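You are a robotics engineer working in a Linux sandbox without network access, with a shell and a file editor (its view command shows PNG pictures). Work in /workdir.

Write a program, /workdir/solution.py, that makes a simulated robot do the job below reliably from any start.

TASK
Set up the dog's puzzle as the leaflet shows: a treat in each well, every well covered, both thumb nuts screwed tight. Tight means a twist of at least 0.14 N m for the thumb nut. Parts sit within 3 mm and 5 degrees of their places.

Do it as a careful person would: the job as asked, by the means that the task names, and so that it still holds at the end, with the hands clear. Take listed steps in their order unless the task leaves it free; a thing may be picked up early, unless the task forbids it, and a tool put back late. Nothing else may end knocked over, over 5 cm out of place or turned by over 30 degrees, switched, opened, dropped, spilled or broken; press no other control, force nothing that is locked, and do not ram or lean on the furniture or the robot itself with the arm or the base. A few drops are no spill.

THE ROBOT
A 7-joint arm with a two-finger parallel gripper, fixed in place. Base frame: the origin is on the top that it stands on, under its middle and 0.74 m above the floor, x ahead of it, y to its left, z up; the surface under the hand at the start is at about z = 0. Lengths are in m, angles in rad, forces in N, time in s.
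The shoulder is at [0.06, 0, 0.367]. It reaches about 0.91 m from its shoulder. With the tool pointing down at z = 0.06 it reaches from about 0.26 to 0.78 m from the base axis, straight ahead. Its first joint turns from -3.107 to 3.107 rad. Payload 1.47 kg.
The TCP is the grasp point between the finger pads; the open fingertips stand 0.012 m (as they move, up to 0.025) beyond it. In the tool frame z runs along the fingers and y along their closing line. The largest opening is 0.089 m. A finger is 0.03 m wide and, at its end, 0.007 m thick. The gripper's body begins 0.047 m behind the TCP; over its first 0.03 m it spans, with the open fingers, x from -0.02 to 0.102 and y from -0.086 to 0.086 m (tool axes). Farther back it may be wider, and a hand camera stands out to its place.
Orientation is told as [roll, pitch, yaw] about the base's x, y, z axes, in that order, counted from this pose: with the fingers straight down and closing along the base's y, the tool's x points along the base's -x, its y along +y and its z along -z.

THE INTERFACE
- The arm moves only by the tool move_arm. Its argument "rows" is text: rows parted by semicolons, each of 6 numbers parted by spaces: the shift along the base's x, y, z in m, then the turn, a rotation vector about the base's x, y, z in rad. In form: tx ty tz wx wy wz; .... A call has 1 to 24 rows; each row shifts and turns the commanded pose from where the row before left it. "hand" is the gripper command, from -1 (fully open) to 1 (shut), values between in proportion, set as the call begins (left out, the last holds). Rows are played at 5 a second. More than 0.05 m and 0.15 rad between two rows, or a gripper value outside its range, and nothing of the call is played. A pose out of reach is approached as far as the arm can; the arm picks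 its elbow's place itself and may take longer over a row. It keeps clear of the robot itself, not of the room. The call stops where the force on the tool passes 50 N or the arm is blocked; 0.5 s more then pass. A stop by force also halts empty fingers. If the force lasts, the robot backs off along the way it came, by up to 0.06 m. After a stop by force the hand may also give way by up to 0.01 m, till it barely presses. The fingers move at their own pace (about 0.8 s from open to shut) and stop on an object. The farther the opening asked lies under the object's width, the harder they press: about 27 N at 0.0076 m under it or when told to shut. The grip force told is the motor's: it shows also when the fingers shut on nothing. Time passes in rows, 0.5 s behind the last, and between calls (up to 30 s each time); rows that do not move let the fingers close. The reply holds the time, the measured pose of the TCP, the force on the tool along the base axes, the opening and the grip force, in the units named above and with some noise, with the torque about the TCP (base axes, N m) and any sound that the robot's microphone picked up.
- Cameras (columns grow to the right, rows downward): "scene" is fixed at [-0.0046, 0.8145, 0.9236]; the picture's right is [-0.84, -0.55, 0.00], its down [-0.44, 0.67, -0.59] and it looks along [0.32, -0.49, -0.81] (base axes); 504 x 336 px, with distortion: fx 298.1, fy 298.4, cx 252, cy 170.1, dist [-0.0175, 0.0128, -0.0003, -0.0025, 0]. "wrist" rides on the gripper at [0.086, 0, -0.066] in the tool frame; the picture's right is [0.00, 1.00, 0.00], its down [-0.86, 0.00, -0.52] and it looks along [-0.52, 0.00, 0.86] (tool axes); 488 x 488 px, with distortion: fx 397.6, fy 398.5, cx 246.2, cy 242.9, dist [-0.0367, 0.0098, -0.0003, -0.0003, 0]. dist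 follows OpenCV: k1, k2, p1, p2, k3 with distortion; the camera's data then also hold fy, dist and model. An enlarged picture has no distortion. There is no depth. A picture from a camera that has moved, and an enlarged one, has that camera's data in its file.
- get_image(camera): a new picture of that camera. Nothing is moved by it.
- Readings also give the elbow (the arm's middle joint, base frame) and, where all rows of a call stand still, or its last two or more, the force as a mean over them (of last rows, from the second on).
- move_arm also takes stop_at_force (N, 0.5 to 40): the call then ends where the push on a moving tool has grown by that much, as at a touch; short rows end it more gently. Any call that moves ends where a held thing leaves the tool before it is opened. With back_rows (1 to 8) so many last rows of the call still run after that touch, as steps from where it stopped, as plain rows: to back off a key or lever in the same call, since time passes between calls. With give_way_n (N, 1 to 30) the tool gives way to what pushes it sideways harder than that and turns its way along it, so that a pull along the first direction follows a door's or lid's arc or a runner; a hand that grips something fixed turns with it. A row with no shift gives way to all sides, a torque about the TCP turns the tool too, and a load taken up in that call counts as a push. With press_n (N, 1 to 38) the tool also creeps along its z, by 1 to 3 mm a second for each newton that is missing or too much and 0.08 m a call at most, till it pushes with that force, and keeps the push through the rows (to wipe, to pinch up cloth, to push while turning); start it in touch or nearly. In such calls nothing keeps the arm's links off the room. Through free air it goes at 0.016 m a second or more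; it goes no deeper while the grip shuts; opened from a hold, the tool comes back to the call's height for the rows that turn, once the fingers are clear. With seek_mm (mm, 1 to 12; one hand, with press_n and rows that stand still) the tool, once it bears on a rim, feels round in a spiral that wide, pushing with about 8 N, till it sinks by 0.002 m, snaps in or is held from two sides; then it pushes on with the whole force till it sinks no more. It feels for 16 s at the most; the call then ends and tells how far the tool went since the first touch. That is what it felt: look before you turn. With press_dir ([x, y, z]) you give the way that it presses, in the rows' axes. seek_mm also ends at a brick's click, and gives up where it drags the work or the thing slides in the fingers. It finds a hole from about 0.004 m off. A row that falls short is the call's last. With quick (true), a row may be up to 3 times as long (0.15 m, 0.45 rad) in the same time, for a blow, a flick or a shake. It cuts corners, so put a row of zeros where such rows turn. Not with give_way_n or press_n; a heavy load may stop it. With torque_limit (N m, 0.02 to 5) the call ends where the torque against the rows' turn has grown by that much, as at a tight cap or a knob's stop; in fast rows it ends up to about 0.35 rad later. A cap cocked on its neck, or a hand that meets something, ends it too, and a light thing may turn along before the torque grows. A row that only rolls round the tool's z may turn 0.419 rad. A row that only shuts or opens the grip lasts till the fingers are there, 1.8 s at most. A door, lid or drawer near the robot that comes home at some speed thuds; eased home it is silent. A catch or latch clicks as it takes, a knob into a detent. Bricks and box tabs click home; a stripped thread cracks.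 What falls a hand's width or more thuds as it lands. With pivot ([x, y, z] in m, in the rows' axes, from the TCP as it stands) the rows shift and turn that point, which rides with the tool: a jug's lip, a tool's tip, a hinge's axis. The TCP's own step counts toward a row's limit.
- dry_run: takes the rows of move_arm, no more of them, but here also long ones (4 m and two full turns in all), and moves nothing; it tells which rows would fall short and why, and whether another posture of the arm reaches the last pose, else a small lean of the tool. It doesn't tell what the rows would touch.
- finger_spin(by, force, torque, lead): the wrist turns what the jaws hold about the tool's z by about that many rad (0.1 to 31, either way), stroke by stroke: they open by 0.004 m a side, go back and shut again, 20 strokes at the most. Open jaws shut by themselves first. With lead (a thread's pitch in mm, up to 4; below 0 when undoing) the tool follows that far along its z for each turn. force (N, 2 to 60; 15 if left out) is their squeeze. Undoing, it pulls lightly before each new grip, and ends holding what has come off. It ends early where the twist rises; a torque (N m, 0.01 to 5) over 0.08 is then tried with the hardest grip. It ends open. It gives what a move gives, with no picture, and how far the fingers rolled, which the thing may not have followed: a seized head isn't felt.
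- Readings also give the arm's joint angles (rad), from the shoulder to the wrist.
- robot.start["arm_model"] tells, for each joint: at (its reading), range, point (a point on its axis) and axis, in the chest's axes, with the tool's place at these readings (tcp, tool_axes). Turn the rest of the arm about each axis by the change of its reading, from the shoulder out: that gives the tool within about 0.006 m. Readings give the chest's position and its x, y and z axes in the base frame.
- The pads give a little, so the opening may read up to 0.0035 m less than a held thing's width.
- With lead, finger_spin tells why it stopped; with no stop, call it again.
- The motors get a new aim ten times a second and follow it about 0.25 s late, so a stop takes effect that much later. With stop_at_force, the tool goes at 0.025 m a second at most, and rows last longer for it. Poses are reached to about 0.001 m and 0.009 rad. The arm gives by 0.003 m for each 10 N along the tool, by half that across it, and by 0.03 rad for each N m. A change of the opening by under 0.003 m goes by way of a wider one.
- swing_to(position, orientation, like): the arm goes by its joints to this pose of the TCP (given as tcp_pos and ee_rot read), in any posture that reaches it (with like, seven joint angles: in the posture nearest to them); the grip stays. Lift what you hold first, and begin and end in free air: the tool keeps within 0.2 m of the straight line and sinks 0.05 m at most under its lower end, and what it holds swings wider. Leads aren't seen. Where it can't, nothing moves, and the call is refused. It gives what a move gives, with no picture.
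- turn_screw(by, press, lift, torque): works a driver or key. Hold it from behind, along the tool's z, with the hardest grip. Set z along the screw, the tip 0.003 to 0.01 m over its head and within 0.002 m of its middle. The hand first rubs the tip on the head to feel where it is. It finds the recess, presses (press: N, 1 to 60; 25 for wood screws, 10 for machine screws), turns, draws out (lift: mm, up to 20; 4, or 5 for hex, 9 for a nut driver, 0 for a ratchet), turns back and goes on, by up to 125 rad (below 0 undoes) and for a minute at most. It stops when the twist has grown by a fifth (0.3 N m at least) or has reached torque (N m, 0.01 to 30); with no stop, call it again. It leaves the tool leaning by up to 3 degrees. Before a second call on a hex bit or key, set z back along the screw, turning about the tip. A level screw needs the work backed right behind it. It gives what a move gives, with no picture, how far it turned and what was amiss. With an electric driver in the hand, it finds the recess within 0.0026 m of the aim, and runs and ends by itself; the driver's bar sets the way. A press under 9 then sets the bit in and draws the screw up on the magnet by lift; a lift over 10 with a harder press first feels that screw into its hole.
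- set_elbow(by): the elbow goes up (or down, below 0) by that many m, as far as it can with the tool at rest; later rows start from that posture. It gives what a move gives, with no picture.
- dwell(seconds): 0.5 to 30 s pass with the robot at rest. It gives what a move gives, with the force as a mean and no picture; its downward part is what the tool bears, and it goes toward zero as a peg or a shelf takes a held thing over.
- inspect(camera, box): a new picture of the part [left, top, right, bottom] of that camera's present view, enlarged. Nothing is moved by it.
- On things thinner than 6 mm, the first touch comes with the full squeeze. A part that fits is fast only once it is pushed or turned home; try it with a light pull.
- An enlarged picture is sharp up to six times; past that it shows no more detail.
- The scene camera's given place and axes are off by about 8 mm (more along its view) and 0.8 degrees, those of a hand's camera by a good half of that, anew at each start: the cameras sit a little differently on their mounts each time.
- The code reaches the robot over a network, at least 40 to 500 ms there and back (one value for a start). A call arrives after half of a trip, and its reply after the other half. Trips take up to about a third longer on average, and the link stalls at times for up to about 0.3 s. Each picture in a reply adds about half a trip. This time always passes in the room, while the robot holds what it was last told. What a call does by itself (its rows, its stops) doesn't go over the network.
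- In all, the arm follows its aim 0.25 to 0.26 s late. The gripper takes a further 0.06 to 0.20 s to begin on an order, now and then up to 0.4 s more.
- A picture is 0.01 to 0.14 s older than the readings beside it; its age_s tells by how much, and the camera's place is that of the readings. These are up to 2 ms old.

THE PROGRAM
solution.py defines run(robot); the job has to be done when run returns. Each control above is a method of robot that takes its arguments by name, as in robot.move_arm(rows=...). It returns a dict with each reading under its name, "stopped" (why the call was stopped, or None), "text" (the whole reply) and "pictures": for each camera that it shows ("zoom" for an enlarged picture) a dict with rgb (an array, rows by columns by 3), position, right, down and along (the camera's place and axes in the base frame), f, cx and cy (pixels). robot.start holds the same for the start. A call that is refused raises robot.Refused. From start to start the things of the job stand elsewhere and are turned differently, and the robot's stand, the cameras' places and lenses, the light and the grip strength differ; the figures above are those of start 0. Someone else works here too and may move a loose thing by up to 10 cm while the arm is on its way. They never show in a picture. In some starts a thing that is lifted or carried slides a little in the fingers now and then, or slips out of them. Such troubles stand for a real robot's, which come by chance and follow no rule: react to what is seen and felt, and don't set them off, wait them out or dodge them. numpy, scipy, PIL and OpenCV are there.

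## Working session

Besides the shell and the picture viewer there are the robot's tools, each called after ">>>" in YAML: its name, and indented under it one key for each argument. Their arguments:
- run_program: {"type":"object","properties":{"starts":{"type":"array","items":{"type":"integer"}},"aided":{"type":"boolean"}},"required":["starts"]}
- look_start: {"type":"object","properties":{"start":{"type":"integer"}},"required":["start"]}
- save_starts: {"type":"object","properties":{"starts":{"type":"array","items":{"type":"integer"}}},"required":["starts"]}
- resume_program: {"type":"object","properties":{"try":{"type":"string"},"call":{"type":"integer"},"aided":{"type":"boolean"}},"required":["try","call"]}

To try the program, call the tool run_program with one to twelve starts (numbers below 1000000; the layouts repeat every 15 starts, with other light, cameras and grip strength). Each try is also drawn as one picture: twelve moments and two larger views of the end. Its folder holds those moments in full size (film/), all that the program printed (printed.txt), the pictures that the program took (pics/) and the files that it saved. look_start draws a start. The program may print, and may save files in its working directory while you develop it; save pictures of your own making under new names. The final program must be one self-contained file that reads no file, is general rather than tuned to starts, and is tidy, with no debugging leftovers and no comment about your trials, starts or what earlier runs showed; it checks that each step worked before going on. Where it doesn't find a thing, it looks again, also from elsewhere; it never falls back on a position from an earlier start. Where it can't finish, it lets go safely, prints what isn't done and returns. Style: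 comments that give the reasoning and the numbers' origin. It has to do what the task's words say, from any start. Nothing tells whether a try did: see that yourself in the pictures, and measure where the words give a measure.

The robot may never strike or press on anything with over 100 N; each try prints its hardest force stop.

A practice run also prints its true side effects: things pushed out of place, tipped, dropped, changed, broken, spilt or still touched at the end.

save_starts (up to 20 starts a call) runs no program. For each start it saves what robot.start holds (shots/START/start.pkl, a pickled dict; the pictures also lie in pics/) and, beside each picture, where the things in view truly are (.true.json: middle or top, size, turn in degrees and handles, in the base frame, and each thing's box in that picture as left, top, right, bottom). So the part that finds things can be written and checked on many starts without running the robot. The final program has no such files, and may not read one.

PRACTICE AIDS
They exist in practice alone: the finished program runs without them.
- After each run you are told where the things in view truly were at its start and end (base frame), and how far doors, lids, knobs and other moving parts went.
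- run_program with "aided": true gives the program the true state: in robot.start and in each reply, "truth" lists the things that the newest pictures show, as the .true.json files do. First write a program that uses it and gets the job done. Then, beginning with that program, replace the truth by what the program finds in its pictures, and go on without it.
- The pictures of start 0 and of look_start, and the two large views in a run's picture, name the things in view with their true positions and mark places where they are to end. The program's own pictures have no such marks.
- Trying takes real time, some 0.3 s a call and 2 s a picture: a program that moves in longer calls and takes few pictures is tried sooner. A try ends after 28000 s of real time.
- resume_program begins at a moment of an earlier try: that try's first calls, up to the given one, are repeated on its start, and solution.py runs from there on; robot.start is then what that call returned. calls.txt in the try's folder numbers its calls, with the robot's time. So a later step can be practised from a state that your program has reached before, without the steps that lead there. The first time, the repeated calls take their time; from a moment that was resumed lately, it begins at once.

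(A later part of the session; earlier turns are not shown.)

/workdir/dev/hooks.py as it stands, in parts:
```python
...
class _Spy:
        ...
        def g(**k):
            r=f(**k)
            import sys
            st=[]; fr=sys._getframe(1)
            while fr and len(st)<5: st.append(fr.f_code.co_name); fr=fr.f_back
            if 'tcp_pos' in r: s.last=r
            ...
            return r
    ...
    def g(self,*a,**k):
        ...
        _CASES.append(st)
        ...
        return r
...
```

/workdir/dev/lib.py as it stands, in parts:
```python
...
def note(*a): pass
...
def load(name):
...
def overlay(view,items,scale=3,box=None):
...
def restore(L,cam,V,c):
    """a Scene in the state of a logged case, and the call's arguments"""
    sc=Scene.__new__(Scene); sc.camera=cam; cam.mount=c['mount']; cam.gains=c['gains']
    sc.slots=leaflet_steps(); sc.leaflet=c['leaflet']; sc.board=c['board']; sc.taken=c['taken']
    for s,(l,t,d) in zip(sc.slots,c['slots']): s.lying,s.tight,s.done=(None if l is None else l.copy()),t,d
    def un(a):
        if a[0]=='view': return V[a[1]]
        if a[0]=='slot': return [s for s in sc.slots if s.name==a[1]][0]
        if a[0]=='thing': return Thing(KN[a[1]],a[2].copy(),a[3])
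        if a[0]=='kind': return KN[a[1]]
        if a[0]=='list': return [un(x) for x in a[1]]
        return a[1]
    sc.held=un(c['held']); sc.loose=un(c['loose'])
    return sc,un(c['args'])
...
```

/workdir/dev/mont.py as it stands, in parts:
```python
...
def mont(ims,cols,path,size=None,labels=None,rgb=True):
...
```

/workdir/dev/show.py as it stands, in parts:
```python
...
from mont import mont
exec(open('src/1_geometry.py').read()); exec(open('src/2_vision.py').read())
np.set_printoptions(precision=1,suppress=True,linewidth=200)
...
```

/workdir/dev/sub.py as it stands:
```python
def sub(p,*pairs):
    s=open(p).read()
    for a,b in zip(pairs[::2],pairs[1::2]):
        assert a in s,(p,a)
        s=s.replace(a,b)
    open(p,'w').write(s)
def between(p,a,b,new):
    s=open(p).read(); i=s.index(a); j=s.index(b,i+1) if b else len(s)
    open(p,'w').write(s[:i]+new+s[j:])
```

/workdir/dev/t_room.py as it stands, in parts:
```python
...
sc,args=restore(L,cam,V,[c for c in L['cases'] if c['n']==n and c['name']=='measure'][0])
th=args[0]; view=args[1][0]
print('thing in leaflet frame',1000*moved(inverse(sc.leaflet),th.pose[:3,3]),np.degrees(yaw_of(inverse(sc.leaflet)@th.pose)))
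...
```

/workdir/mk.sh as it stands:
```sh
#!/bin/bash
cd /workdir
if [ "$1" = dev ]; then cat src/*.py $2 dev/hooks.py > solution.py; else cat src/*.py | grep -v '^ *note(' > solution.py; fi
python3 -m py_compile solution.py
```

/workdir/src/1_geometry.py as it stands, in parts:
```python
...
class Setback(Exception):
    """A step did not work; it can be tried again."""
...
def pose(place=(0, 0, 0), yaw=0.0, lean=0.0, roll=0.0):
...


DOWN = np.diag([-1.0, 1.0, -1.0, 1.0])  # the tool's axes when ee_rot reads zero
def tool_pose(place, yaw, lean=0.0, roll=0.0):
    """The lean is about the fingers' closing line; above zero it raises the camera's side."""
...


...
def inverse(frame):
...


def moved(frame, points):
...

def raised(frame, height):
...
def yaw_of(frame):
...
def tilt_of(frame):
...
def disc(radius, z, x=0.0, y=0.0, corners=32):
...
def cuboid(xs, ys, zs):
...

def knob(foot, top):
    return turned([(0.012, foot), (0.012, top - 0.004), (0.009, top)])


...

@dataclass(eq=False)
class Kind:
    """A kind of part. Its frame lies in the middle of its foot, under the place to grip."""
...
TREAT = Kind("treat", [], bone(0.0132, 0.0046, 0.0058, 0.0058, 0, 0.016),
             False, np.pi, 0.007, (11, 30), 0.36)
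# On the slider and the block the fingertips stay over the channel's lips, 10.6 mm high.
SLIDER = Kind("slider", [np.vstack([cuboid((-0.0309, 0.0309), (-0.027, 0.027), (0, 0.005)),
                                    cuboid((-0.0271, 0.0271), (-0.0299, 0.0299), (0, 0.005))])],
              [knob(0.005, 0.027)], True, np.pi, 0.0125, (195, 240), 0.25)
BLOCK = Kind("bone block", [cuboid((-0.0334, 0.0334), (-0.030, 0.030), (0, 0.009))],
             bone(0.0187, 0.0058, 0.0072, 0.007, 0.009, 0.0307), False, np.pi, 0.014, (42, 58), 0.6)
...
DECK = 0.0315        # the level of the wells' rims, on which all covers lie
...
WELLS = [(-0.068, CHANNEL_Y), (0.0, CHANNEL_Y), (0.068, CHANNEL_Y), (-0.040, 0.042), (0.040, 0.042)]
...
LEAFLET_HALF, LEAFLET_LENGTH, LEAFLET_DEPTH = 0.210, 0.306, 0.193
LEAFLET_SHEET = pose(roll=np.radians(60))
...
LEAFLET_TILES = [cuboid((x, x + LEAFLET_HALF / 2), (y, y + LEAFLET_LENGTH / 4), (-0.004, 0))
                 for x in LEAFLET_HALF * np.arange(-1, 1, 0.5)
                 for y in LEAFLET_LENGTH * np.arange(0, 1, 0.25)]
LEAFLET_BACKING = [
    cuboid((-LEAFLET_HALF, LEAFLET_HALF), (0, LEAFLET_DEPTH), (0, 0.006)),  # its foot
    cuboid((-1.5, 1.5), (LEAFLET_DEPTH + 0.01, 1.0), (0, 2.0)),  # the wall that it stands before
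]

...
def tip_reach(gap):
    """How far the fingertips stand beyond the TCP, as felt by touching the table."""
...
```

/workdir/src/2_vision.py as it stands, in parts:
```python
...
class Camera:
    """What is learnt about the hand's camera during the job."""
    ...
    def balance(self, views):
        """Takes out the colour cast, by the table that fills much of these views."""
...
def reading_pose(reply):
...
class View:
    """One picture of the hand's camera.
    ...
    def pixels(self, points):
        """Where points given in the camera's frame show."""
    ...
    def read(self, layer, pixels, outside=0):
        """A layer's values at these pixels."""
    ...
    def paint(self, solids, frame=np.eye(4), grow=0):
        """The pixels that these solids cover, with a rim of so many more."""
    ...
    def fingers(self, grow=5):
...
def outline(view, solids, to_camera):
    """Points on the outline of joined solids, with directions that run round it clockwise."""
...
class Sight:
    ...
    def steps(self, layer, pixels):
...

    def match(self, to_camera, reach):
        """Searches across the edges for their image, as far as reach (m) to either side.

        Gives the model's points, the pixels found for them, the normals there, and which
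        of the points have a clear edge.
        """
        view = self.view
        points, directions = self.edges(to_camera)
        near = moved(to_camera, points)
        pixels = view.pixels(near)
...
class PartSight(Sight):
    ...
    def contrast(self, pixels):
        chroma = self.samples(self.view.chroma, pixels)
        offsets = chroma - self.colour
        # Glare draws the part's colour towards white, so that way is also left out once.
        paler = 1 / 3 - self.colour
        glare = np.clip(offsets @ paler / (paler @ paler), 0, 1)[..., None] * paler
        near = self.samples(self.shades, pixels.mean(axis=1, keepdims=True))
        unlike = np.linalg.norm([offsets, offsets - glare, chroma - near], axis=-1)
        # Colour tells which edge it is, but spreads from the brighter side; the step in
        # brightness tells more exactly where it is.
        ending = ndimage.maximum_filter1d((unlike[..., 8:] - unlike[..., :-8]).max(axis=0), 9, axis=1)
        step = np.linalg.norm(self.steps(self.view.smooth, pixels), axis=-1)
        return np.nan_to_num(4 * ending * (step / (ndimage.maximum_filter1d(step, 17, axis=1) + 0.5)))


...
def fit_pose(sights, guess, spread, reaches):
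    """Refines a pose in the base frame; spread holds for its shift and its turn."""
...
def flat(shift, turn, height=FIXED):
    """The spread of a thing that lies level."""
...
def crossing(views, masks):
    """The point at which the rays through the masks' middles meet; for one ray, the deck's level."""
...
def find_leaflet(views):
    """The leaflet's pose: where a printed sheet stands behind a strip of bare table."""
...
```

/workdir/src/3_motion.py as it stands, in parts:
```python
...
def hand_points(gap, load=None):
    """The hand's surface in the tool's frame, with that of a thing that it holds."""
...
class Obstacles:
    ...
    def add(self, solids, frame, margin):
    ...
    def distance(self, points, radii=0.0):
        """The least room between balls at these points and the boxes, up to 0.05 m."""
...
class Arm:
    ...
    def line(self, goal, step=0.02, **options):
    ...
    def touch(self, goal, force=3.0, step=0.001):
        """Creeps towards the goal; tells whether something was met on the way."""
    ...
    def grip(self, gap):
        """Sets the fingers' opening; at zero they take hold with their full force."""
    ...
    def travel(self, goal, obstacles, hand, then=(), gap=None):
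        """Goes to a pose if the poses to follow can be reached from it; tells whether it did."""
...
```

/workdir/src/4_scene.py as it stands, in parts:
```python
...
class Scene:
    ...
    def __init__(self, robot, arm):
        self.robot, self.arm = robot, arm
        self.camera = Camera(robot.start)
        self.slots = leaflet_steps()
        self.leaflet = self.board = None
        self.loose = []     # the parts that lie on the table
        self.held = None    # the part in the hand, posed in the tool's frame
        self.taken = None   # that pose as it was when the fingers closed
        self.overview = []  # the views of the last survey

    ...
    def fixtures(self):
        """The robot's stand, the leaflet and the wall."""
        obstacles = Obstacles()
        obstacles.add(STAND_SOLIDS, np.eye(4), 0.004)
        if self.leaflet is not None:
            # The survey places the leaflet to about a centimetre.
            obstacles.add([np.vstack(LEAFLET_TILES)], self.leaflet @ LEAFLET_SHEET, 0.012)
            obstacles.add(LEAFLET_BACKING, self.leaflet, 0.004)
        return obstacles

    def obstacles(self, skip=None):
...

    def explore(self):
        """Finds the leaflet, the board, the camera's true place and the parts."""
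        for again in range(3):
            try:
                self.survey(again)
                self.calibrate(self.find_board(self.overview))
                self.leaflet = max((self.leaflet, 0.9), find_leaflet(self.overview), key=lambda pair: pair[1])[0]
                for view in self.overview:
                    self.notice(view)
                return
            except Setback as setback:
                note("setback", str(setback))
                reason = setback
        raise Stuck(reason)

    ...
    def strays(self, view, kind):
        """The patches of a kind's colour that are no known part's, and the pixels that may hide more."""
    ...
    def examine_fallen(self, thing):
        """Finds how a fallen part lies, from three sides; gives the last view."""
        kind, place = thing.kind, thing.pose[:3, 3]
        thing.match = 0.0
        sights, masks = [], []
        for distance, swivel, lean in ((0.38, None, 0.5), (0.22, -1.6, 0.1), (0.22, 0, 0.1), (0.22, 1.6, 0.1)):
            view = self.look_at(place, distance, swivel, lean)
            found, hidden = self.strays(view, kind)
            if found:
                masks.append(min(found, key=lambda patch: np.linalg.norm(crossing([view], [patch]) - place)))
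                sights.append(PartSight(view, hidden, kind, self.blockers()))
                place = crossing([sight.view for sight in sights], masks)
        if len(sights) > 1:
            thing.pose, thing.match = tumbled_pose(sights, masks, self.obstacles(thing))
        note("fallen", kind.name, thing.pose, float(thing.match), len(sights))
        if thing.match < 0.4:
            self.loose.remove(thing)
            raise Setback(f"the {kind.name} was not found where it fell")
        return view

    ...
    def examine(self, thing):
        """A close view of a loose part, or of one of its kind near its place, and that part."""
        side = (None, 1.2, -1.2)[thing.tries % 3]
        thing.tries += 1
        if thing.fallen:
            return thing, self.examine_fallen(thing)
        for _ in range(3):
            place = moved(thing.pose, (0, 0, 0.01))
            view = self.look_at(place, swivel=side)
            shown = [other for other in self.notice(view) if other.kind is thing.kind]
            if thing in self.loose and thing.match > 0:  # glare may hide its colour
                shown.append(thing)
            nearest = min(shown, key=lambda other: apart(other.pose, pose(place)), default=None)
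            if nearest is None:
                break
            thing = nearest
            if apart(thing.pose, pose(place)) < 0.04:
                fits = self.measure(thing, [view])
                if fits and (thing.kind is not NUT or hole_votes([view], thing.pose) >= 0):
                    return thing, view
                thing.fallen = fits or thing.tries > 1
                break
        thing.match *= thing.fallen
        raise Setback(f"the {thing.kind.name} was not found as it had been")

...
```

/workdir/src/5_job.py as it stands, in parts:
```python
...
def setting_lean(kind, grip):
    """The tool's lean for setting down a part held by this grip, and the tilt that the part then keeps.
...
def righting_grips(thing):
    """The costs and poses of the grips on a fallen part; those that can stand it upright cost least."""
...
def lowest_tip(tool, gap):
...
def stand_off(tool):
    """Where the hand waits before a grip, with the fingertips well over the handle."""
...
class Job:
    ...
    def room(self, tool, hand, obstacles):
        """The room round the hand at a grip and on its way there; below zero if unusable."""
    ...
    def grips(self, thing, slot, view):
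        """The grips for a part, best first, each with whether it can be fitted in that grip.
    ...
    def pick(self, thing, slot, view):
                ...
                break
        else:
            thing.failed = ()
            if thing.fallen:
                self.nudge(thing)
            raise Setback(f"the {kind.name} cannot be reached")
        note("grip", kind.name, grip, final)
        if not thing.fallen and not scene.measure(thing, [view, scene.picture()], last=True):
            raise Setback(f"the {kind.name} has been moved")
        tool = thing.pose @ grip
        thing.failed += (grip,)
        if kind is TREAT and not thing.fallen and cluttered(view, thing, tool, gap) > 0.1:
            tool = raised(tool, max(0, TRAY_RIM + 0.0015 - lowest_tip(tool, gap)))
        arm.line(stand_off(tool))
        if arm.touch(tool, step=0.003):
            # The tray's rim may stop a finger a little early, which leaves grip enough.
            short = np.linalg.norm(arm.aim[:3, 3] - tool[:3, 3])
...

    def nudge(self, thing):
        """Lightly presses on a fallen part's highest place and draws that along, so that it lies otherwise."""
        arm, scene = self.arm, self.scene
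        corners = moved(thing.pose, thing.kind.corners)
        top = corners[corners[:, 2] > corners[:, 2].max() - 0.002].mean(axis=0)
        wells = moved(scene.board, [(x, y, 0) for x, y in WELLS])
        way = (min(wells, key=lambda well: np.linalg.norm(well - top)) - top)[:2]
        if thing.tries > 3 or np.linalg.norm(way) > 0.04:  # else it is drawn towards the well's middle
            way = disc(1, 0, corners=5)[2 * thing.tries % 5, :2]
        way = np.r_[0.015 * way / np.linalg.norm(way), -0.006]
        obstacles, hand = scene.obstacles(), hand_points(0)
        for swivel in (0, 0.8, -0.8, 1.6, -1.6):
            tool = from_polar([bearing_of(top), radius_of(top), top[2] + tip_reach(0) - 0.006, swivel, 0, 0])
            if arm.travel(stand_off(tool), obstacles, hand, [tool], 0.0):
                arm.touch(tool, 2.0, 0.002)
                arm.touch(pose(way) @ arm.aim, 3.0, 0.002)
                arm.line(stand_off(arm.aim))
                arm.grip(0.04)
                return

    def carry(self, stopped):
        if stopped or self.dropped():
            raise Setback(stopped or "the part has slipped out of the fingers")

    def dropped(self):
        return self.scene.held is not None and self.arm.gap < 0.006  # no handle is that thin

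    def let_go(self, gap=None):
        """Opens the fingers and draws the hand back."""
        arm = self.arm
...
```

View /workdir/my/show.png

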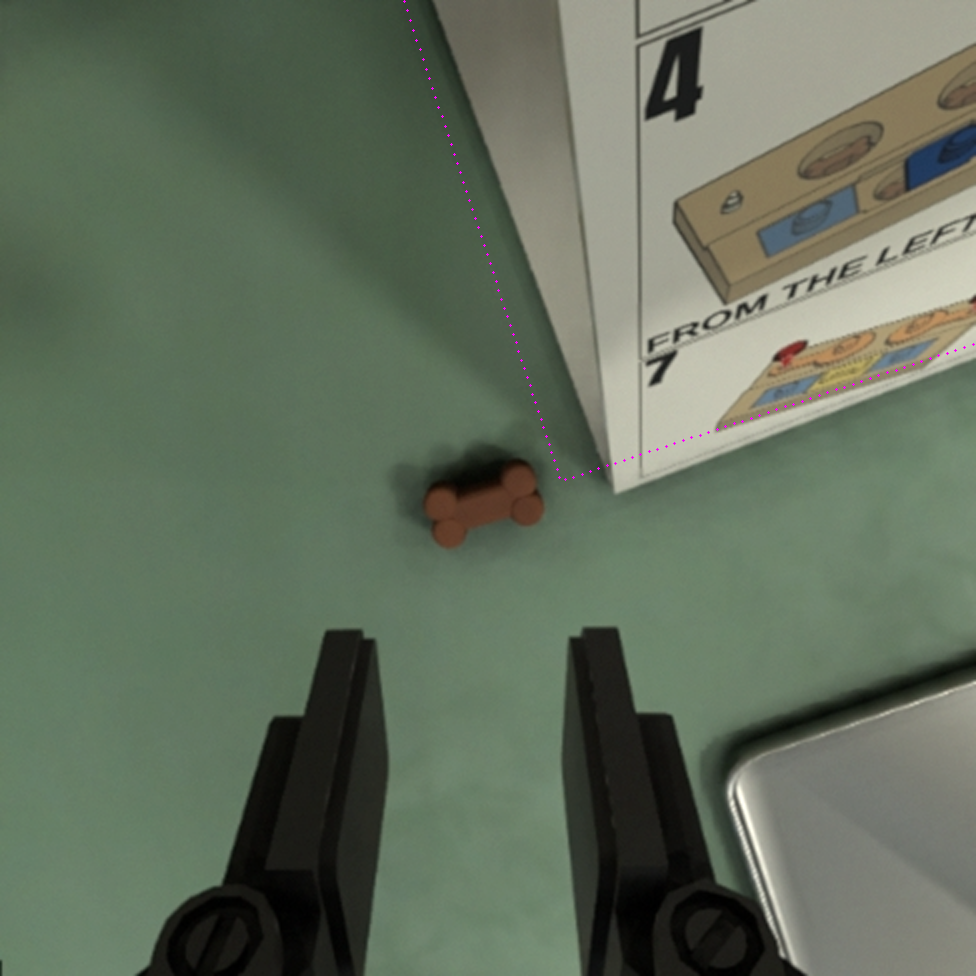

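```bash
cd /workdir && cat dev/t_leaflet.py; ls my/surveys | head -40; python3 - <<'E'
import json,glob
f=sorted(glob.glob('shots/6/pics/*.true.json'))
print(f)
for x in f:
    d=json.load(open(x))
    for t in (d if isinstance(d,list) else d.get('things',d)):
        if 'leaf' in str(t): print(t)
E
```

```text
exec(open('dev/lib.py').read())
import os,gc
# cache of the first five survey views of each run, with the true leaflet
os.makedirs('my/surveys',exist_ok=True)
for r in sorted(glob.glob('runs/02[1-9]_*')+glob.glob('runs/0[3-9]*_*')):
    f='my/surveys/'+r.split('_')[1]+'.pkl'
    if os.path.exists(f) or not os.path.exists(r+'/log.pkl'): continue
    L,cam,V=load(os.path.basename(r))
    tr=[t for n in V for t in (dict.__getitem__(V,n)[0]['reply'].get('truth') or []) if 'leaflet' in t['name']]
    if not tr: continue
    pickle.dump(dict(start=L['start'],views=[(dict.__getitem__(V,n)[0],{k:dict.__getitem__(V,n)[1][k] for k in ('tcp_pos','ee_rot')}) for n in list(V)[:5]],truth=tr[0]),open(f,'wb'))
    del L,V; gc.collect()
def survey(f):
    d=pickle.load(open(f,'rb')); cam=Camera(d['start'])
    vs=[View(e['reply']['pictures']['wrist'],cam,reading_pose(l),e['gap']) for e,l in d['views']]
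    cam.balance(vs)
    t=d['truth']; T=pose((*t['centre'][:2],0),np.radians(t['yaw']))@pose((0,-LEAFLET_DEPTH/2,0))
    return vs,T
if __name__=='__main__' and len(sys.argv)>1:
    for f in sorted(glob.glob('my/surveys/*')):
        vs,T=survey(f)
        P,s=find_leaflet(vs); D=inverse(T)@P
        # the same with the true leaflet painted over in the table's colour
        for v in vs*(sys.argv[1]=='decoy'):
            m=v.paint(LEAFLET_TILES,T@LEAFLET_SHEET,10)|v.paint(LEAFLET_BACKING[:1],T,10)
            v.rgb=v.rgb.copy(); v.rgb[m]=np.median(v.rgb[v.table],axis=0) if v.table.any() else 0; v.develop()
        print(f[16:-4],'%.2f'%s,'%.2f'%find_leaflet(vs)[1] if sys.argv[1]=='decoy' else '','%.0f,%.0f,%.0f'%(*(1000*D[:2,3]),np.degrees(yaw_of(D))),end=' | ')
start1.pkl
start11.pkl
start12.pkl
start16.pkl
start17.pkl
start18.pkl
start19.pkl
start20.pkl
start21.pkl
start22.pkl
start23.pkl
start24.pkl
start25.pkl
start26.pkl
start27.pkl
start28.pkl
start29.pkl
start30.pkl
start32.pkl
start33.pkl
start36.pkl
start37.pkl
start39.pkl
start43.pkl
start45.pkl
start48.pkl
start5.pkl
['shots/6/pics/000_scene.true.json', 'shots/6/pics/000_wrist.true.json']
```

```bash
cd /workdir && python3 - <<'E'
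exec(open('dev/sub.py').read())
sub('src/2_vision.py','''@dataclass
class Fit:''','''class LeafletSight(Sight):
    """The leaflet's outline, which is where the table's green begins."""

    def edges(self, to_camera):
        return outline(self.view, [LEAFLET_HULL], to_camera)

    def contrast(self, pixels):
        return self.steps(self.view.chroma, pixels) @ (-1.0, 2.0, -1.0)


@dataclass
class Fit:''')
sub('src/1_geometry.py','''LEAFLET_BACKING = [
    cuboid((-LEAFLET_HALF, LEAFLET_HALF), (0, LEAFLET_DEPTH), (0, 0.006)),  # its foot
    cuboid((-1.5, 1.5), (LEAFLET_DEPTH + 0.01, 1.0), (0, 2.0)),  # the wall that it stands before
]''','''LEAFLET_FOOT = cuboid((-LEAFLET_HALF, LEAFLET_HALF), (0, LEAFLET_DEPTH), (0, 0.003))
LEAFLET_HULL = np.vstack([moved(LEAFLET_SHEET, np.vstack(LEAFLET_TILES)), LEAFLET_FOOT])
LEAFLET_BACKING = [LEAFLET_FOOT, cuboid((-1.5, 1.5), (LEAFLET_DEPTH + 0.01, 1.0), (0, 2.0))]  # and a wall''')
E
cat > dev/t_leaflet2.py <<'E'
exec(open('dev/lib.py').read())
import os,gc
for r in sorted(glob.glob('runs/02[1-9]_*')+glob.glob('runs/0[3-9]*_*')):
    f='my/surveys/'+r.split('_')[1]+'.pkl'
    if not os.path.exists(f): continue
    d=pickle.load(open(f,'rb'))
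    if 'mount' in d or not os.path.exists(r+'/log.pkl'): continue
    L,cam,V=load(os.path.basename(r))
    d['mount']=cam.mount
    cam0=Camera(d['start'])
    vs=[View(e['reply']['pictures']['wrist'],cam0,reading_pose(l),e['gap']) for e,l in d['views']]
    cam0.balance(vs); cam0.mount=cam.mount
    d['rough']=find_leaflet(vs)[0]
    pickle.dump(d,open(f,'wb')); del L,V; gc.collect()
ims=[]
for f in sorted(glob.glob('my/surveys/*')):
    d=pickle.load(open(f,'rb')); cam=Camera(d['start'])
    vs=[View(e['reply']['pictures']['wrist'],cam,reading_pose(l),e['gap']) for e,l in d['views']]
    cam.balance(vs); cam.mount=d['mount']
    t=d['truth']; T=pose((*t['centre'][:2],0),np.radians(t['yaw']))@pose((0,-LEAFLET_DEPTH/2,0))
    P0=d['rough']
    P,fit=fit_pose([LeafletSight(v,v.fingers()) for v in vs],P0,flat(0.01,0.05),(0.025,0.012,0.006,0.003))
    def e(P):
        D=inverse(T)@P; return '%5.1f %5.1f %5.1f'%(*(1000*D[:2,3]),np.degrees(yaw_of(D)))
    print(f[16:-4],e(P0),'|',e(P),'s%.2f'%fit.share,t['size'] if not ims else '')
    v=max(vs,key=lambda v:v.paint([LEAFLET_HULL],T).sum())
    Tc=inverse(v.pose)@P
    ims.append(overlay(v,[(v.pixels(moved(Tc,outline(v,[LEAFLET_HULL],Tc)[0]))[::3],(255,0,255))],1))
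mont(ims[:12],4,'my/show.png',400)
E
time python3 dev/t_leaflet2.py
```

```text
1  -9.2   0.7   0.3 |  -3.7  -4.3  -1.3 s0.03 [0.42, 0.193, 0.265]
11  -2.5   8.2   1.9 |  -0.5   0.7   0.3 s0.39 
12  -2.5   9.1   0.3 |   0.5  -0.2   0.6 s0.39 
16 -16.3  -9.2  -6.3 |  -1.3  -0.7   0.3 s0.10 
17   6.1   7.4  -1.3 |  -0.1  -0.1  -0.5 s0.14 
18 -13.4   4.8  -1.8 |   0.2  -0.4   0.3 s0.43 
19  12.9  -1.2   4.1 |   1.1  -0.8   0.1 s0.23 
20  -8.8   0.9   0.1 |   0.4  -0.1   0.0 s0.38 
21  -1.9   2.1  -0.4 |   3.1   0.1   0.4 s0.10 
22  -5.8   6.2  -0.0 |   2.9  -3.1   1.3 s0.10 
23  11.0   2.6   2.2 |   1.6   0.6  -0.1 s0.26 
24  -6.2   6.1  -0.8 |  -0.1   0.4  -0.1 s0.33 
25  -2.3   3.7  -1.2 |  -0.3  -0.0  -0.1 s0.47 
26  -4.5   8.1   0.6 |   2.0   0.5   0.4 s0.12 
27  -8.2   9.1   0.2 |  -7.7  27.8   2.3 s0.02 
28   6.8   0.2  -0.3 |   0.1   0.2  -0.2 s0.38 
29   7.8   5.5  -0.5 |   1.2   0.2   0.2 s0.55 
30  10.1   2.6   0.3 |   2.6  -0.8  -0.1 s0.12 
32  -2.3   7.3  -1.7 |   0.5   0.5  -0.6 s0.31 
33  -4.9   4.8  -0.4 |  -0.1   0.1   0.6 s0.14 
36 -10.5   7.6  -0.5 |   3.1   0.8   0.2 s0.25 
37 -12.0   5.1  -0.8 |   0.6  -0.4   0.3 s0.46 
39 -12.2   2.1  -1.7 |  -0.7   1.6  -2.4 s0.01 
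43   1.8   2.7   2.0 |   0.6  -0.3  -0.1 s0.60 
45   8.9   3.2   0.1 |   1.1  -0.7  -0.1 s0.57 
48 -13.5   5.0  -1.5 |   0.8  -0.9   0.3 s0.42 
5  -2.8   6.9   0.9 |  -1.8  -1.8  -0.2 s0.09 
real	1m23.924s
user	1m45.863s
sys	0m12.903s
```

View /workdir/my/show.png

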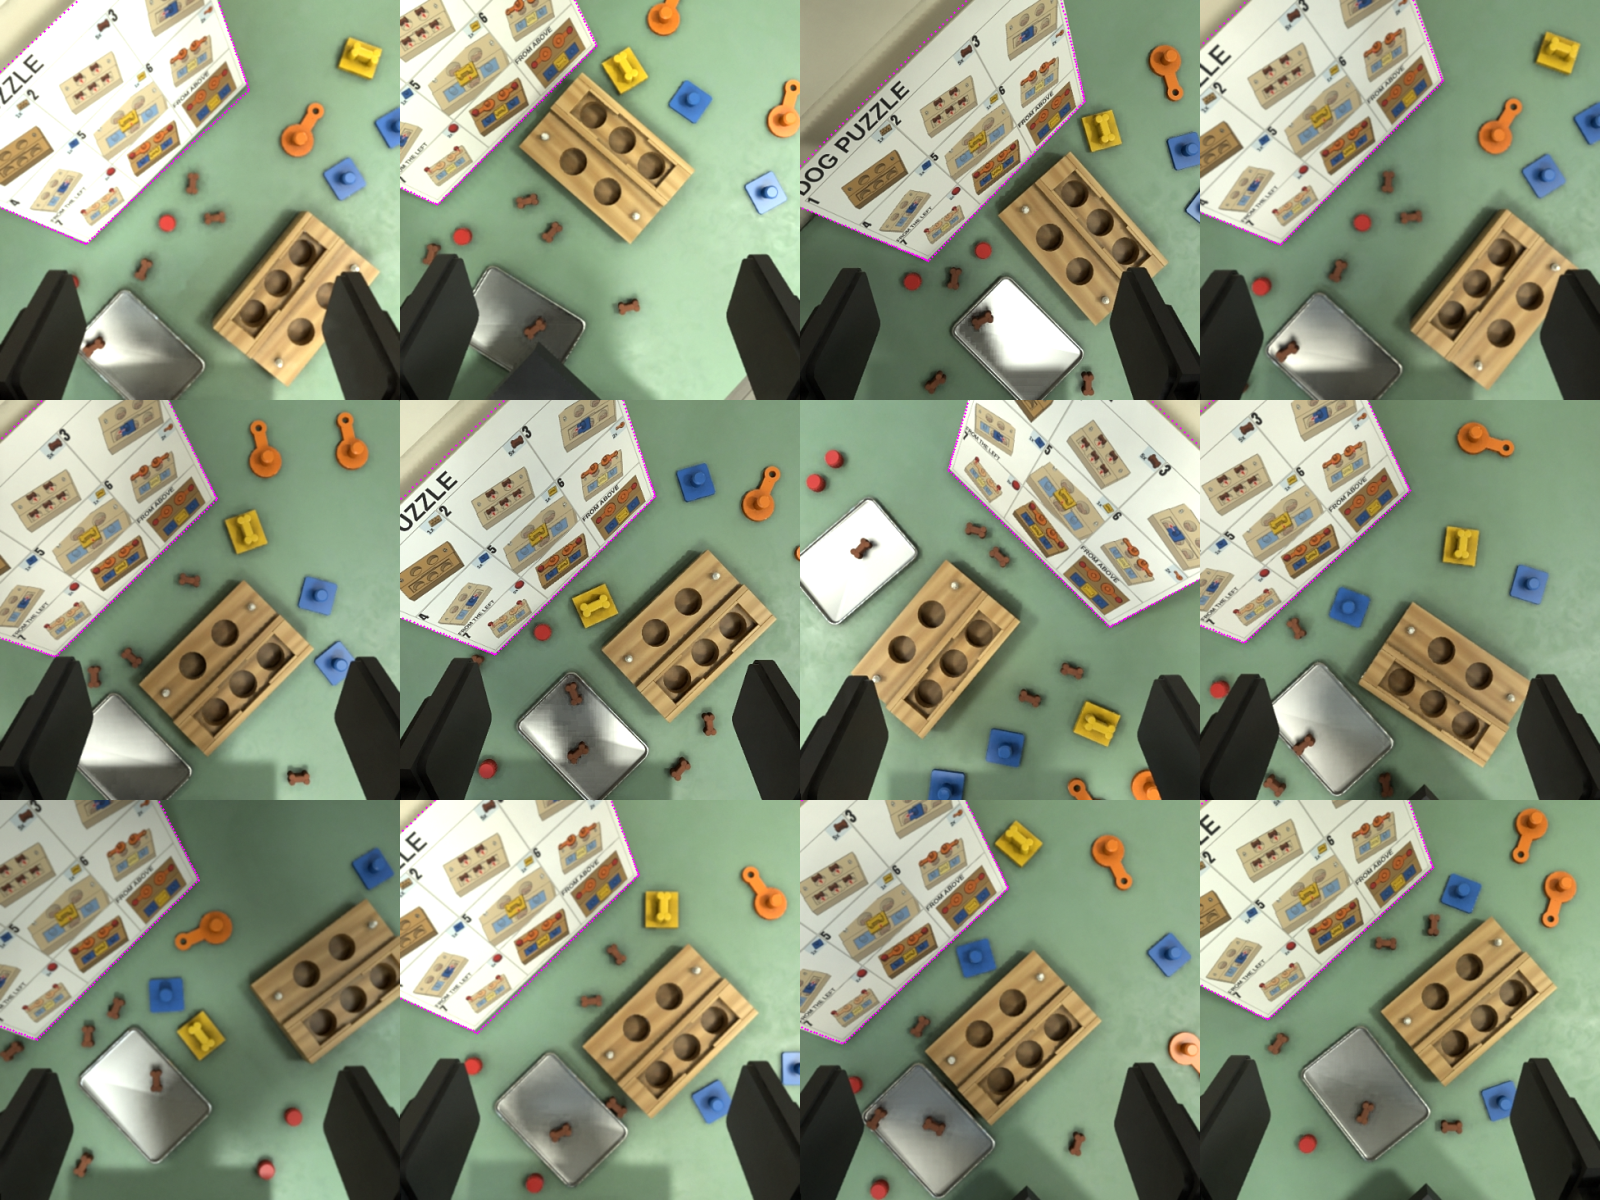

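```bash
cd /workdir && python3 - <<'E'
exec(open('dev/sub.py').read())
sub('src/2_vision.py','''        return self.steps(self.view.chroma, pixels) @ (-1.0, 2.0, -1.0)
''','''        greener = ndimage.maximum_filter1d(self.steps(self.view.chroma, pixels) @ (-1, 2, -1), 9, axis=1)
        return 3 * greener * self.sharpest(pixels)
''','''    def match(self, to_camera, reach):
        """Searches''','''    def sharpest(self, pixels):
        """Near 1 where the brightness steps more than it does close by.

        Colour tells which edge it is, but spreads from the brighter side; this tells just where it is.
        """
        step = np.linalg.norm(self.steps(self.view.smooth, pixels), axis=-1)
        return step / (ndimage.maximum_filter1d(step, 17, axis=1) + 0.5)

    def match(self, to_camera, reach):
        """Searches''','''        # Colour tells which edge it is, but spreads from the brighter side; the step in
        # brightness tells more exactly where it is.
''','','''        step = np.linalg.norm(self.steps(self.view.smooth, pixels), axis=-1)
        return np.nan_to_num(4 * ending * (step / (ndimage.maximum_filter1d(step, 17, axis=1) + 0.5)))
''','''        return np.nan_to_num(4 * ending * self.sharpest(pixels))
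''')
E
time python3 dev/t_leaflet2.py
```

```text
1  -9.2   0.7   0.3 |   1.5   0.3   0.4 s0.73 [0.42, 0.193, 0.265]
11  -2.5   8.2   1.9 |   0.6   2.2   0.4 s0.85 
12  -2.5   9.1   0.3 |   1.3   0.4   0.7 s0.70 
16 -16.3  -9.2  -6.3 |   1.0   0.6   0.5 s0.70 
17   6.1   7.4  -1.3 |   0.6   0.9  -0.2 s0.70 
18 -13.4   4.8  -1.8 |   0.9   0.6   0.3 s0.73 
19  12.9  -1.2   4.1 |  -0.7   0.4  -0.2 s0.74 
20  -8.8   0.9   0.1 |   0.1   0.9   0.0 s0.74 
21  -1.9   2.1  -0.4 |   1.2   1.3   0.3 s0.73 
22  -5.8   6.2  -0.0 |   1.8   0.4   0.5 s0.75 
23  11.0   2.6   2.2 |   0.8   1.2   0.1 s0.78 
24  -6.2   6.1  -0.8 |   1.1   1.2   0.1 s0.75 
25  -2.3   3.7  -1.2 |   0.3   1.0  -0.1 s0.95 
26  -4.5   8.1   0.6 |   0.5   2.1   0.5 s0.79 
27  -8.2   9.1   0.2 |   1.8  -0.2   0.9 s0.66 
28   6.8   0.2  -0.3 |   0.2   1.3  -0.2 s0.82 
29   7.8   5.5  -0.5 |   1.6   1.1   0.2 s0.78 
30  10.1   2.6   0.3 |   0.7   0.8  -0.2 s0.77 
32  -2.3   7.3  -1.7 |   0.9   0.7  -0.3 s0.63 
33  -4.9   4.8  -0.4 |   0.6   0.2   0.3 s0.64 
36 -10.5   7.6  -0.5 |   1.6   1.8   0.2 s0.73 
37 -12.0   5.1  -0.8 |   1.7   0.6   0.5 s0.74 
39 -12.2   2.1  -1.7 |   1.3   1.1   0.1 s0.77 
43   1.8   2.7   2.0 |   0.7   0.8  -0.2 s0.80 
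45   8.9   3.2   0.1 |   0.2   0.3  -0.1 s0.76 
48 -13.5   5.0  -1.5 |   1.7   0.1   0.3 s0.65 
5  -2.8   6.9   0.9 |  -0.1   0.6   0.3 s0.72 
real	0m10.858s
user	0m10.595s
sys	0m0.596s
```

```bash
cd /workdir && python3 - <<'E'
exec(open('dev/sub.py').read())
sub('src/4_scene.py','''            # The survey places the leaflet to about a centimetre.
            obstacles.add([np.vstack(LEAFLET_TILES)], self.leaflet @ LEAFLET_SHEET, 0.012)
            obstacles.add(LEAFLET_BACKING, self.leaflet, 0.004)
''','''            obstacles.add([np.vstack(LEAFLET_TILES)], self.leaflet @ LEAFLET_SHEET, self.leaflet_margin)
            obstacles.add(LEAFLET_BACKING, self.leaflet, 0.004)
''','''        self.leaflet = self.board = None
''','''        self.leaflet = self.board = None
        self.leaflet_margin = 0.016  # the survey places it no better than this
''','''                self.leaflet = max((self.leaflet, 0.9), find_leaflet(self.overview), key=lambda pair: pair[1])[0]
''','''                self.measure_leaflet()
''','''    def explore(self):''','''    def measure_leaflet(self):
        """Refines the leaflet's pose by its outline, so that parts close to it can be taken."""
        sights = [LeafletSight(view, view.fingers()) for view in self.overview]
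        leaflet, fit = fit_pose(sights, self.leaflet, flat(0.015, 0.08), (0.035, 0.02, 0.012, 0.006, 0.003))
        note("leaflet fit", leaflet, fit)
        if fit.share > 0.45:
            self.leaflet, self.leaflet_margin = leaflet, 0.006

    def explore(self):''')
sub('dev/lib.py',"sc.leaflet=c['leaflet'];","sc.leaflet=c['leaflet']; sc.leaflet_margin=0.006;")
s=open('dev/t_leaflet2.py').read()
s=s.replace("    P0=d['rough']\n","    P0=d['rough']@pose((*np.random.uniform(-.015,.015,2),0),np.random.uniform(-.06,.06))\n").replace("flat(0.01,0.05),(0.025,0.012,0.006,0.003)","flat(0.015, 0.08), (0.035, 0.02, 0.012, 0.006, 0.003)").replace("    print(f[16:-4],e(P0),'|',e(P),'s%.2f'%fit.share,t['size'] if not ims else '')","    print(f[16:-4],e(P),'s%.2f'%fit.share,end=' | ')")
open('dev/t_leaflet2.py','w').write(s)
s=open('dev/t_room.py').read()
s=s.replace("th=args[0];","sc.overview=[V[n] for n in list(V)[:5]]; sc.measure_leaflet()\nth=args[0];")
open('dev/t_room.py','w').write(s)
E
python3 dev/t_leaflet2.py; echo; python3 dev/t_room.py 028_start51 223
```

```text
1   1.5   0.3   0.4 s0.73 | 11   0.6   2.2   0.4 s0.85 | 12   1.4   0.4   0.7 s0.70 | 16   1.0   0.6   0.5 s0.70 | 17   0.6   0.9  -0.2 s0.70 | 18   0.9   0.6   0.3 s0.73 | 19  -0.5   0.5  -0.1 s0.74 | 20   0.1   0.9   0.0 s0.74 | 21   1.2   1.3   0.3 s0.73 | 22   1.8   0.4   0.5 s0.75 | 23   0.8   1.2   0.1 s0.78 | 24   1.1   1.2   0.1 s0.75 | 25   0.3   1.0  -0.1 s0.95 | 26   0.4   2.1   0.5 s0.81 | 27   1.8  -0.2   0.8 s0.66 | 28   0.2   1.3  -0.2 s0.82 | 29   1.6   1.1   0.2 s0.78 | 30   0.7   0.8  -0.2 s0.77 | 32   0.9   0.7  -0.3 s0.63 | 33   0.6   0.2   0.3 s0.64 | 36   1.6   1.8   0.2 s0.73 | 37   1.8   0.6   0.5 s0.74 | 39   1.3   1.1   0.1 s0.75 | 43   0.7   0.8  -0.2 s0.80 | 45   0.2   0.3  -0.1 s0.76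 | 48   1.7   0.1   0.3 s0.66 | 5  -0.1   0.6   0.3 s0.72 | 
thing in leaflet frame [-253.2   12.9   -0. ] 175.68846775960162
leaflet [585.1 149.3   0. ] -45.68846775960154
thumb nut [ 199.9 -118.7    0. ]
thumb nut [ 293.7 -169.5    0. ]
slider [ 753.  -333.9    0. ]
slider [516.1  61.5   0. ]
swing cover [ 672.3 -497.8    0. ]
swing cover [640.3 -33.6   0. ]
treat [215.  210.6   0. ]
bone block [442.  -2.   0.]
0  -1.9/ 13.8 sw-1.6 U  |  -6.8/  3.7 sw-0.1 U  |  -1.9/ 13.8 sw 1.5 U  |  -6.8/  3.7 sw 3.1 - 
0.3   8.7/ 24.9 sw-1.6 U  |  -5.3/  8.6 sw-0.1 U  |  -7.8/ -6.6 sw 1.5 U  |  -7.9/ -2.8 sw 3.1 - 
0.6   7.6/ 32.9 sw-1.6 U  |  -4.2/ 16.4 sw-0.1 U  |  -7.9/ -7.9 sw 1.5 U  | -24.3/-41.2 sw 3.1 - 
0.9   7.4/ 41.1 sw-1.7 U  |   2.7/ 26.4 sw-0.1 U  |  -7.8/ -8.0 sw 1.5 U  | -90.3/-113.7 sw 3.1 - 
-0.3  -7.8/ -6.6 sw-1.6 U  |  -7.9/ -2.8 sw-0.1 U  |   8.7/ 24.9 sw 1.5 U  |  -5.3/  8.6 sw 3.1 - 
-0.6  -7.9/ -7.9 sw-1.6 U  | -24.3/-41.2 sw-0.1 U  |   7.6/ 32.9 sw 1.5 U  |  -4.2/ 16.4 sw 3.1 - 
-0.9 -17.9/ -8.0 sw-1.6 U  | -90.3/-113.7 sw-0.1 -  | -17.9/ 15.8 sw 1.5 U  | -18.4/ 15.3 sw 3.1 - 
```

```bash
cd /workdir && python3 - <<'E'
exec(open('dev/sub.py').read())
between('src/5_job.py','    def nudge(self, thing):','    def carry(self','''    def nudge(self, thing):
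        """Draws a part that no grip fits along under the shut fingers.

        A treat goes into the well that it leans in and is pressed flat; all else goes towards more room.
        """
        arm, scene = self.arm, self.scene
        corners = moved(thing.pose, thing.kind.corners)
        top = corners[corners[:, 2] > corners[:, 2].max() - 0.002].mean(axis=0)
        way = min(moved(scene.board, [(x, y, 0) for x, y in WELLS]) - top, key=np.linalg.norm) * (1, 1, 0)
        into_well = thing.kind is TREAT and np.linalg.norm(way) < 0.035
        if not into_well:
            others = scene.obstacles(thing)
            ways = sorted(disc(0.03, 0, corners=8), key=lambda way: -others.distance(top[None] + way))
            way = ways[thing.tries % 3]
        obstacles, hand = scene.obstacles(), hand_points(0)
        # The fingertips' long side lies along the way if there is room.
        for turn in np.pi / 4 * np.array([0, 4, 1, 5, 3, 7, 2, 6]):
            tool = tool_pose(top + (0, 0, tip_reach(0)), np.arctan2(way[1], way[0]) + turn)
            if (min(self.room(end, hand, obstacles) for end in (raised(tool, 0.006), pose(way + (0, 0, 0.006)) @ tool)) > 0
                    and arm.travel(stand_off(tool), obstacles, hand, [tool], 0.0)):
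                arm.touch(raised(tool, -0.006), 2.0, 0.002)
                arm.touch(pose(way) @ arm.aim, 5.0, 0.002)
                if into_well:
                    arm.touch(raised(arm.aim, DECK - 0.002 - lowest_tip(arm.aim, 0)), 6.0, 0.002)
                arm.line(stand_off(arm.aim))
                arm.grip(0.04)
                return

''')
sub('src/5_job.py','''            if thing.fallen:
                self.nudge(thing)
''','''            if thing.fallen or thing.tries > 2:
                self.nudge(thing)
''','''            raise Setback(f"the {kind.name} has been moved")''','''            thing.fallen = thing.tries > 1  # on its side, it may have looked upright in one view
            raise Setback(f"the {kind.name} has been moved")''')
sub('src/4_scene.py','''            found, hidden = self.strays(view, kind)
            if found:
                masks.append(min(found, key=lambda patch: np.linalg.norm(crossing([view], [patch]) - place)))
''','''            found, hidden = self.strays(view, kind)
            offsets = [np.linalg.norm((crossing([view], [patch]) - place)[:2]) for patch in found]
            if found and (not sights or min(offsets) < 0.04):
                masks.append(found[np.argmin(offsets)])
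''')
sub('src/1_geometry.py','''cuboid((-0.0309, 0.0309), (-0.027, 0.027), (0, 0.005)),
                                    cuboid((-0.0271, 0.0271), (-0.0299, 0.0299), (0, 0.005))])]''','''plate(0.0309, 0.027, 0.005), plate(0.0271, 0.0299, 0.005)])]''',
'[cuboid((-0.0334, 0.0334), (-0.030, 0.030), (0, 0.009))]','[plate(0.0334, 0.030, 0.009)]',
'''def knob(foot, top):''','''def plate(half_length, half_width, height):
    """A flat box; the middles of its sides are among its corners, as places to grip it."""
    return cuboid((-half_length, 0, half_length), (-half_width, 0, half_width), (0, height))


def knob(foot, top):''')
E
cat > dev/t_right.py <<'E'
import sys
exec(open('dev/lib.py').read())
for a in sys.argv[1:]:
    run,n=a.split(':'); n=int(n)
    L,cam,V=load(run)
    c=[c for c in L['cases'] if c['n']<=n and c['name']=='examine_fallen'][-1]
    sc,args=restore(L,cam,V,c); th=args[0]
    sc.loose=[t for t in sc.loose if not (t.kind is th.kind and np.allclose(t.pose,th.pose))]
    ns=[x for x in L['notes'] if x[1]=='fallen' and x[0]>=c['n']][0]
    th.pose=ns[3]; th.fallen=True
    job=Job.__new__(Job); job.scene=sc
    allg=list(righting_grips(th)); g=list(job.grips(th,None,None))
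    print(a,th.kind.name,len(allg),len(g),[(round(tilt_of(th.pose@x@DOWN),2),np.round(setting_lean(th.kind,x),2).tolist()) for x,_ in g[:4]])
E
python3 dev/t_right.py 028_start31:630 028_start43:900 028_start47:386 028_start52:257
```

```text
028_start31:630 bone block 100 20 [(np.float64(0.57), [0.9, 1.65]), (np.float64(0.42), [0.9, 1.8]), (np.float64(0.72), [0.9, 1.5]), (np.float64(0.72), [0.9, 1.5])]
028_start43:900 thumb nut 860 0 []
028_start47:386 treat 156 0 []
028_start52:257 treat 152 0 []
```

```bash
cd /workdir && ./mk.sh dev
```

```text
(no output)
```

>>> run_program:
  starts: [111]

```text
start 111: the program ran to its end; ended at 1438 s after 564 calls; force stops 0; side effects: none; picture: runs/029_start111/film.png
truly, at the start (base frame, m): puzzle board middle [0.539, -0.247, 0.025], turned -54.0 degrees; bone treat middle [0.364, 0.078, 0.012], turned -178.0 degrees; bone treat middle [0.493, 0.15, 0.008], turned 156.0 degrees; bone treat middle [0.214, 0.21, 0.008], turned 151.0 degrees; bone treat middle [0.418, 0.34, 0.008], turned 130.0 degrees; bone treat middle [0.443, 0.201, 0.008], turned -2.0 degrees; puzzle slider middle [0.751, -0.332, 0.014], turned 30.0 degrees; swing cover middle [0.647, -0.489, 0.015], turned -17.0 degrees; puzzle slider middle [0.516, 0.059, 0.014], turned 93.0 degrees; swing cover middle [0.63, -0.009, 0.015], turned -66.0 degrees; bone block middle [0.443, -0.003, 0.016], turned 38.0 degrees; thumb nut middle [0.2, -0.118, 0.008], turned 1.0 degrees; thumb nut middle [0.294, -0.168, 0.008], turned 62.0 degrees
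truly, at the end (base frame, m): puzzle board middle [0.539, -0.247, 0.025], turned -54.0 degrees; puzzle slider middle [0.464, -0.217, 0.046], turned -54.0 degrees; swing cover middle [0.611, -0.274, 0.047], turned 127.0 degrees; puzzle slider middle [0.544, -0.328, 0.046], turned 126.0 degrees; swing cover middle [0.534, -0.169, 0.047], turned -54.0 degrees; bone block middle [0.505, -0.272, 0.048], turned -54.0 degrees; thumb nut middle [0.635, -0.306, 0.049], turned 88.0 degrees; thumb nut middle [0.51, -0.137, 0.049], turned 180.0 degrees; treat tray middle [0.336, 0.1, 0.005], turned -47.0 degrees
197 setback the slider has been moved
The puzzle is set up.
```

```bash
cd /workdir; ls runs/029_start111; python3 dev/show.py 029_start111 190 204 | cut -c1-200; python3 dev/show.py 029_start111 193 197 -q -p
```

```text
calls.txt
film
film.png
log.pkl
pics
printed.txt
solution.py
196 grip slider [-1.8  3.1 37.1][180.  -25.8 -60. ] False
197 rim 1
197 measure slider [ 751.3 -331.2   -0. ][-0. -0. 30.] [s0.53/m1.06 s0.33/m1.49]
197 setback the slider has been moved
198 elbow [-3.1 -1.3  2.3  1.2  1.2  0.6 -0.5] [-3.1 -1.3  2.3  1.2  1.2  0.6 -0.5] [-0.  -0.3 -0. ] None
```

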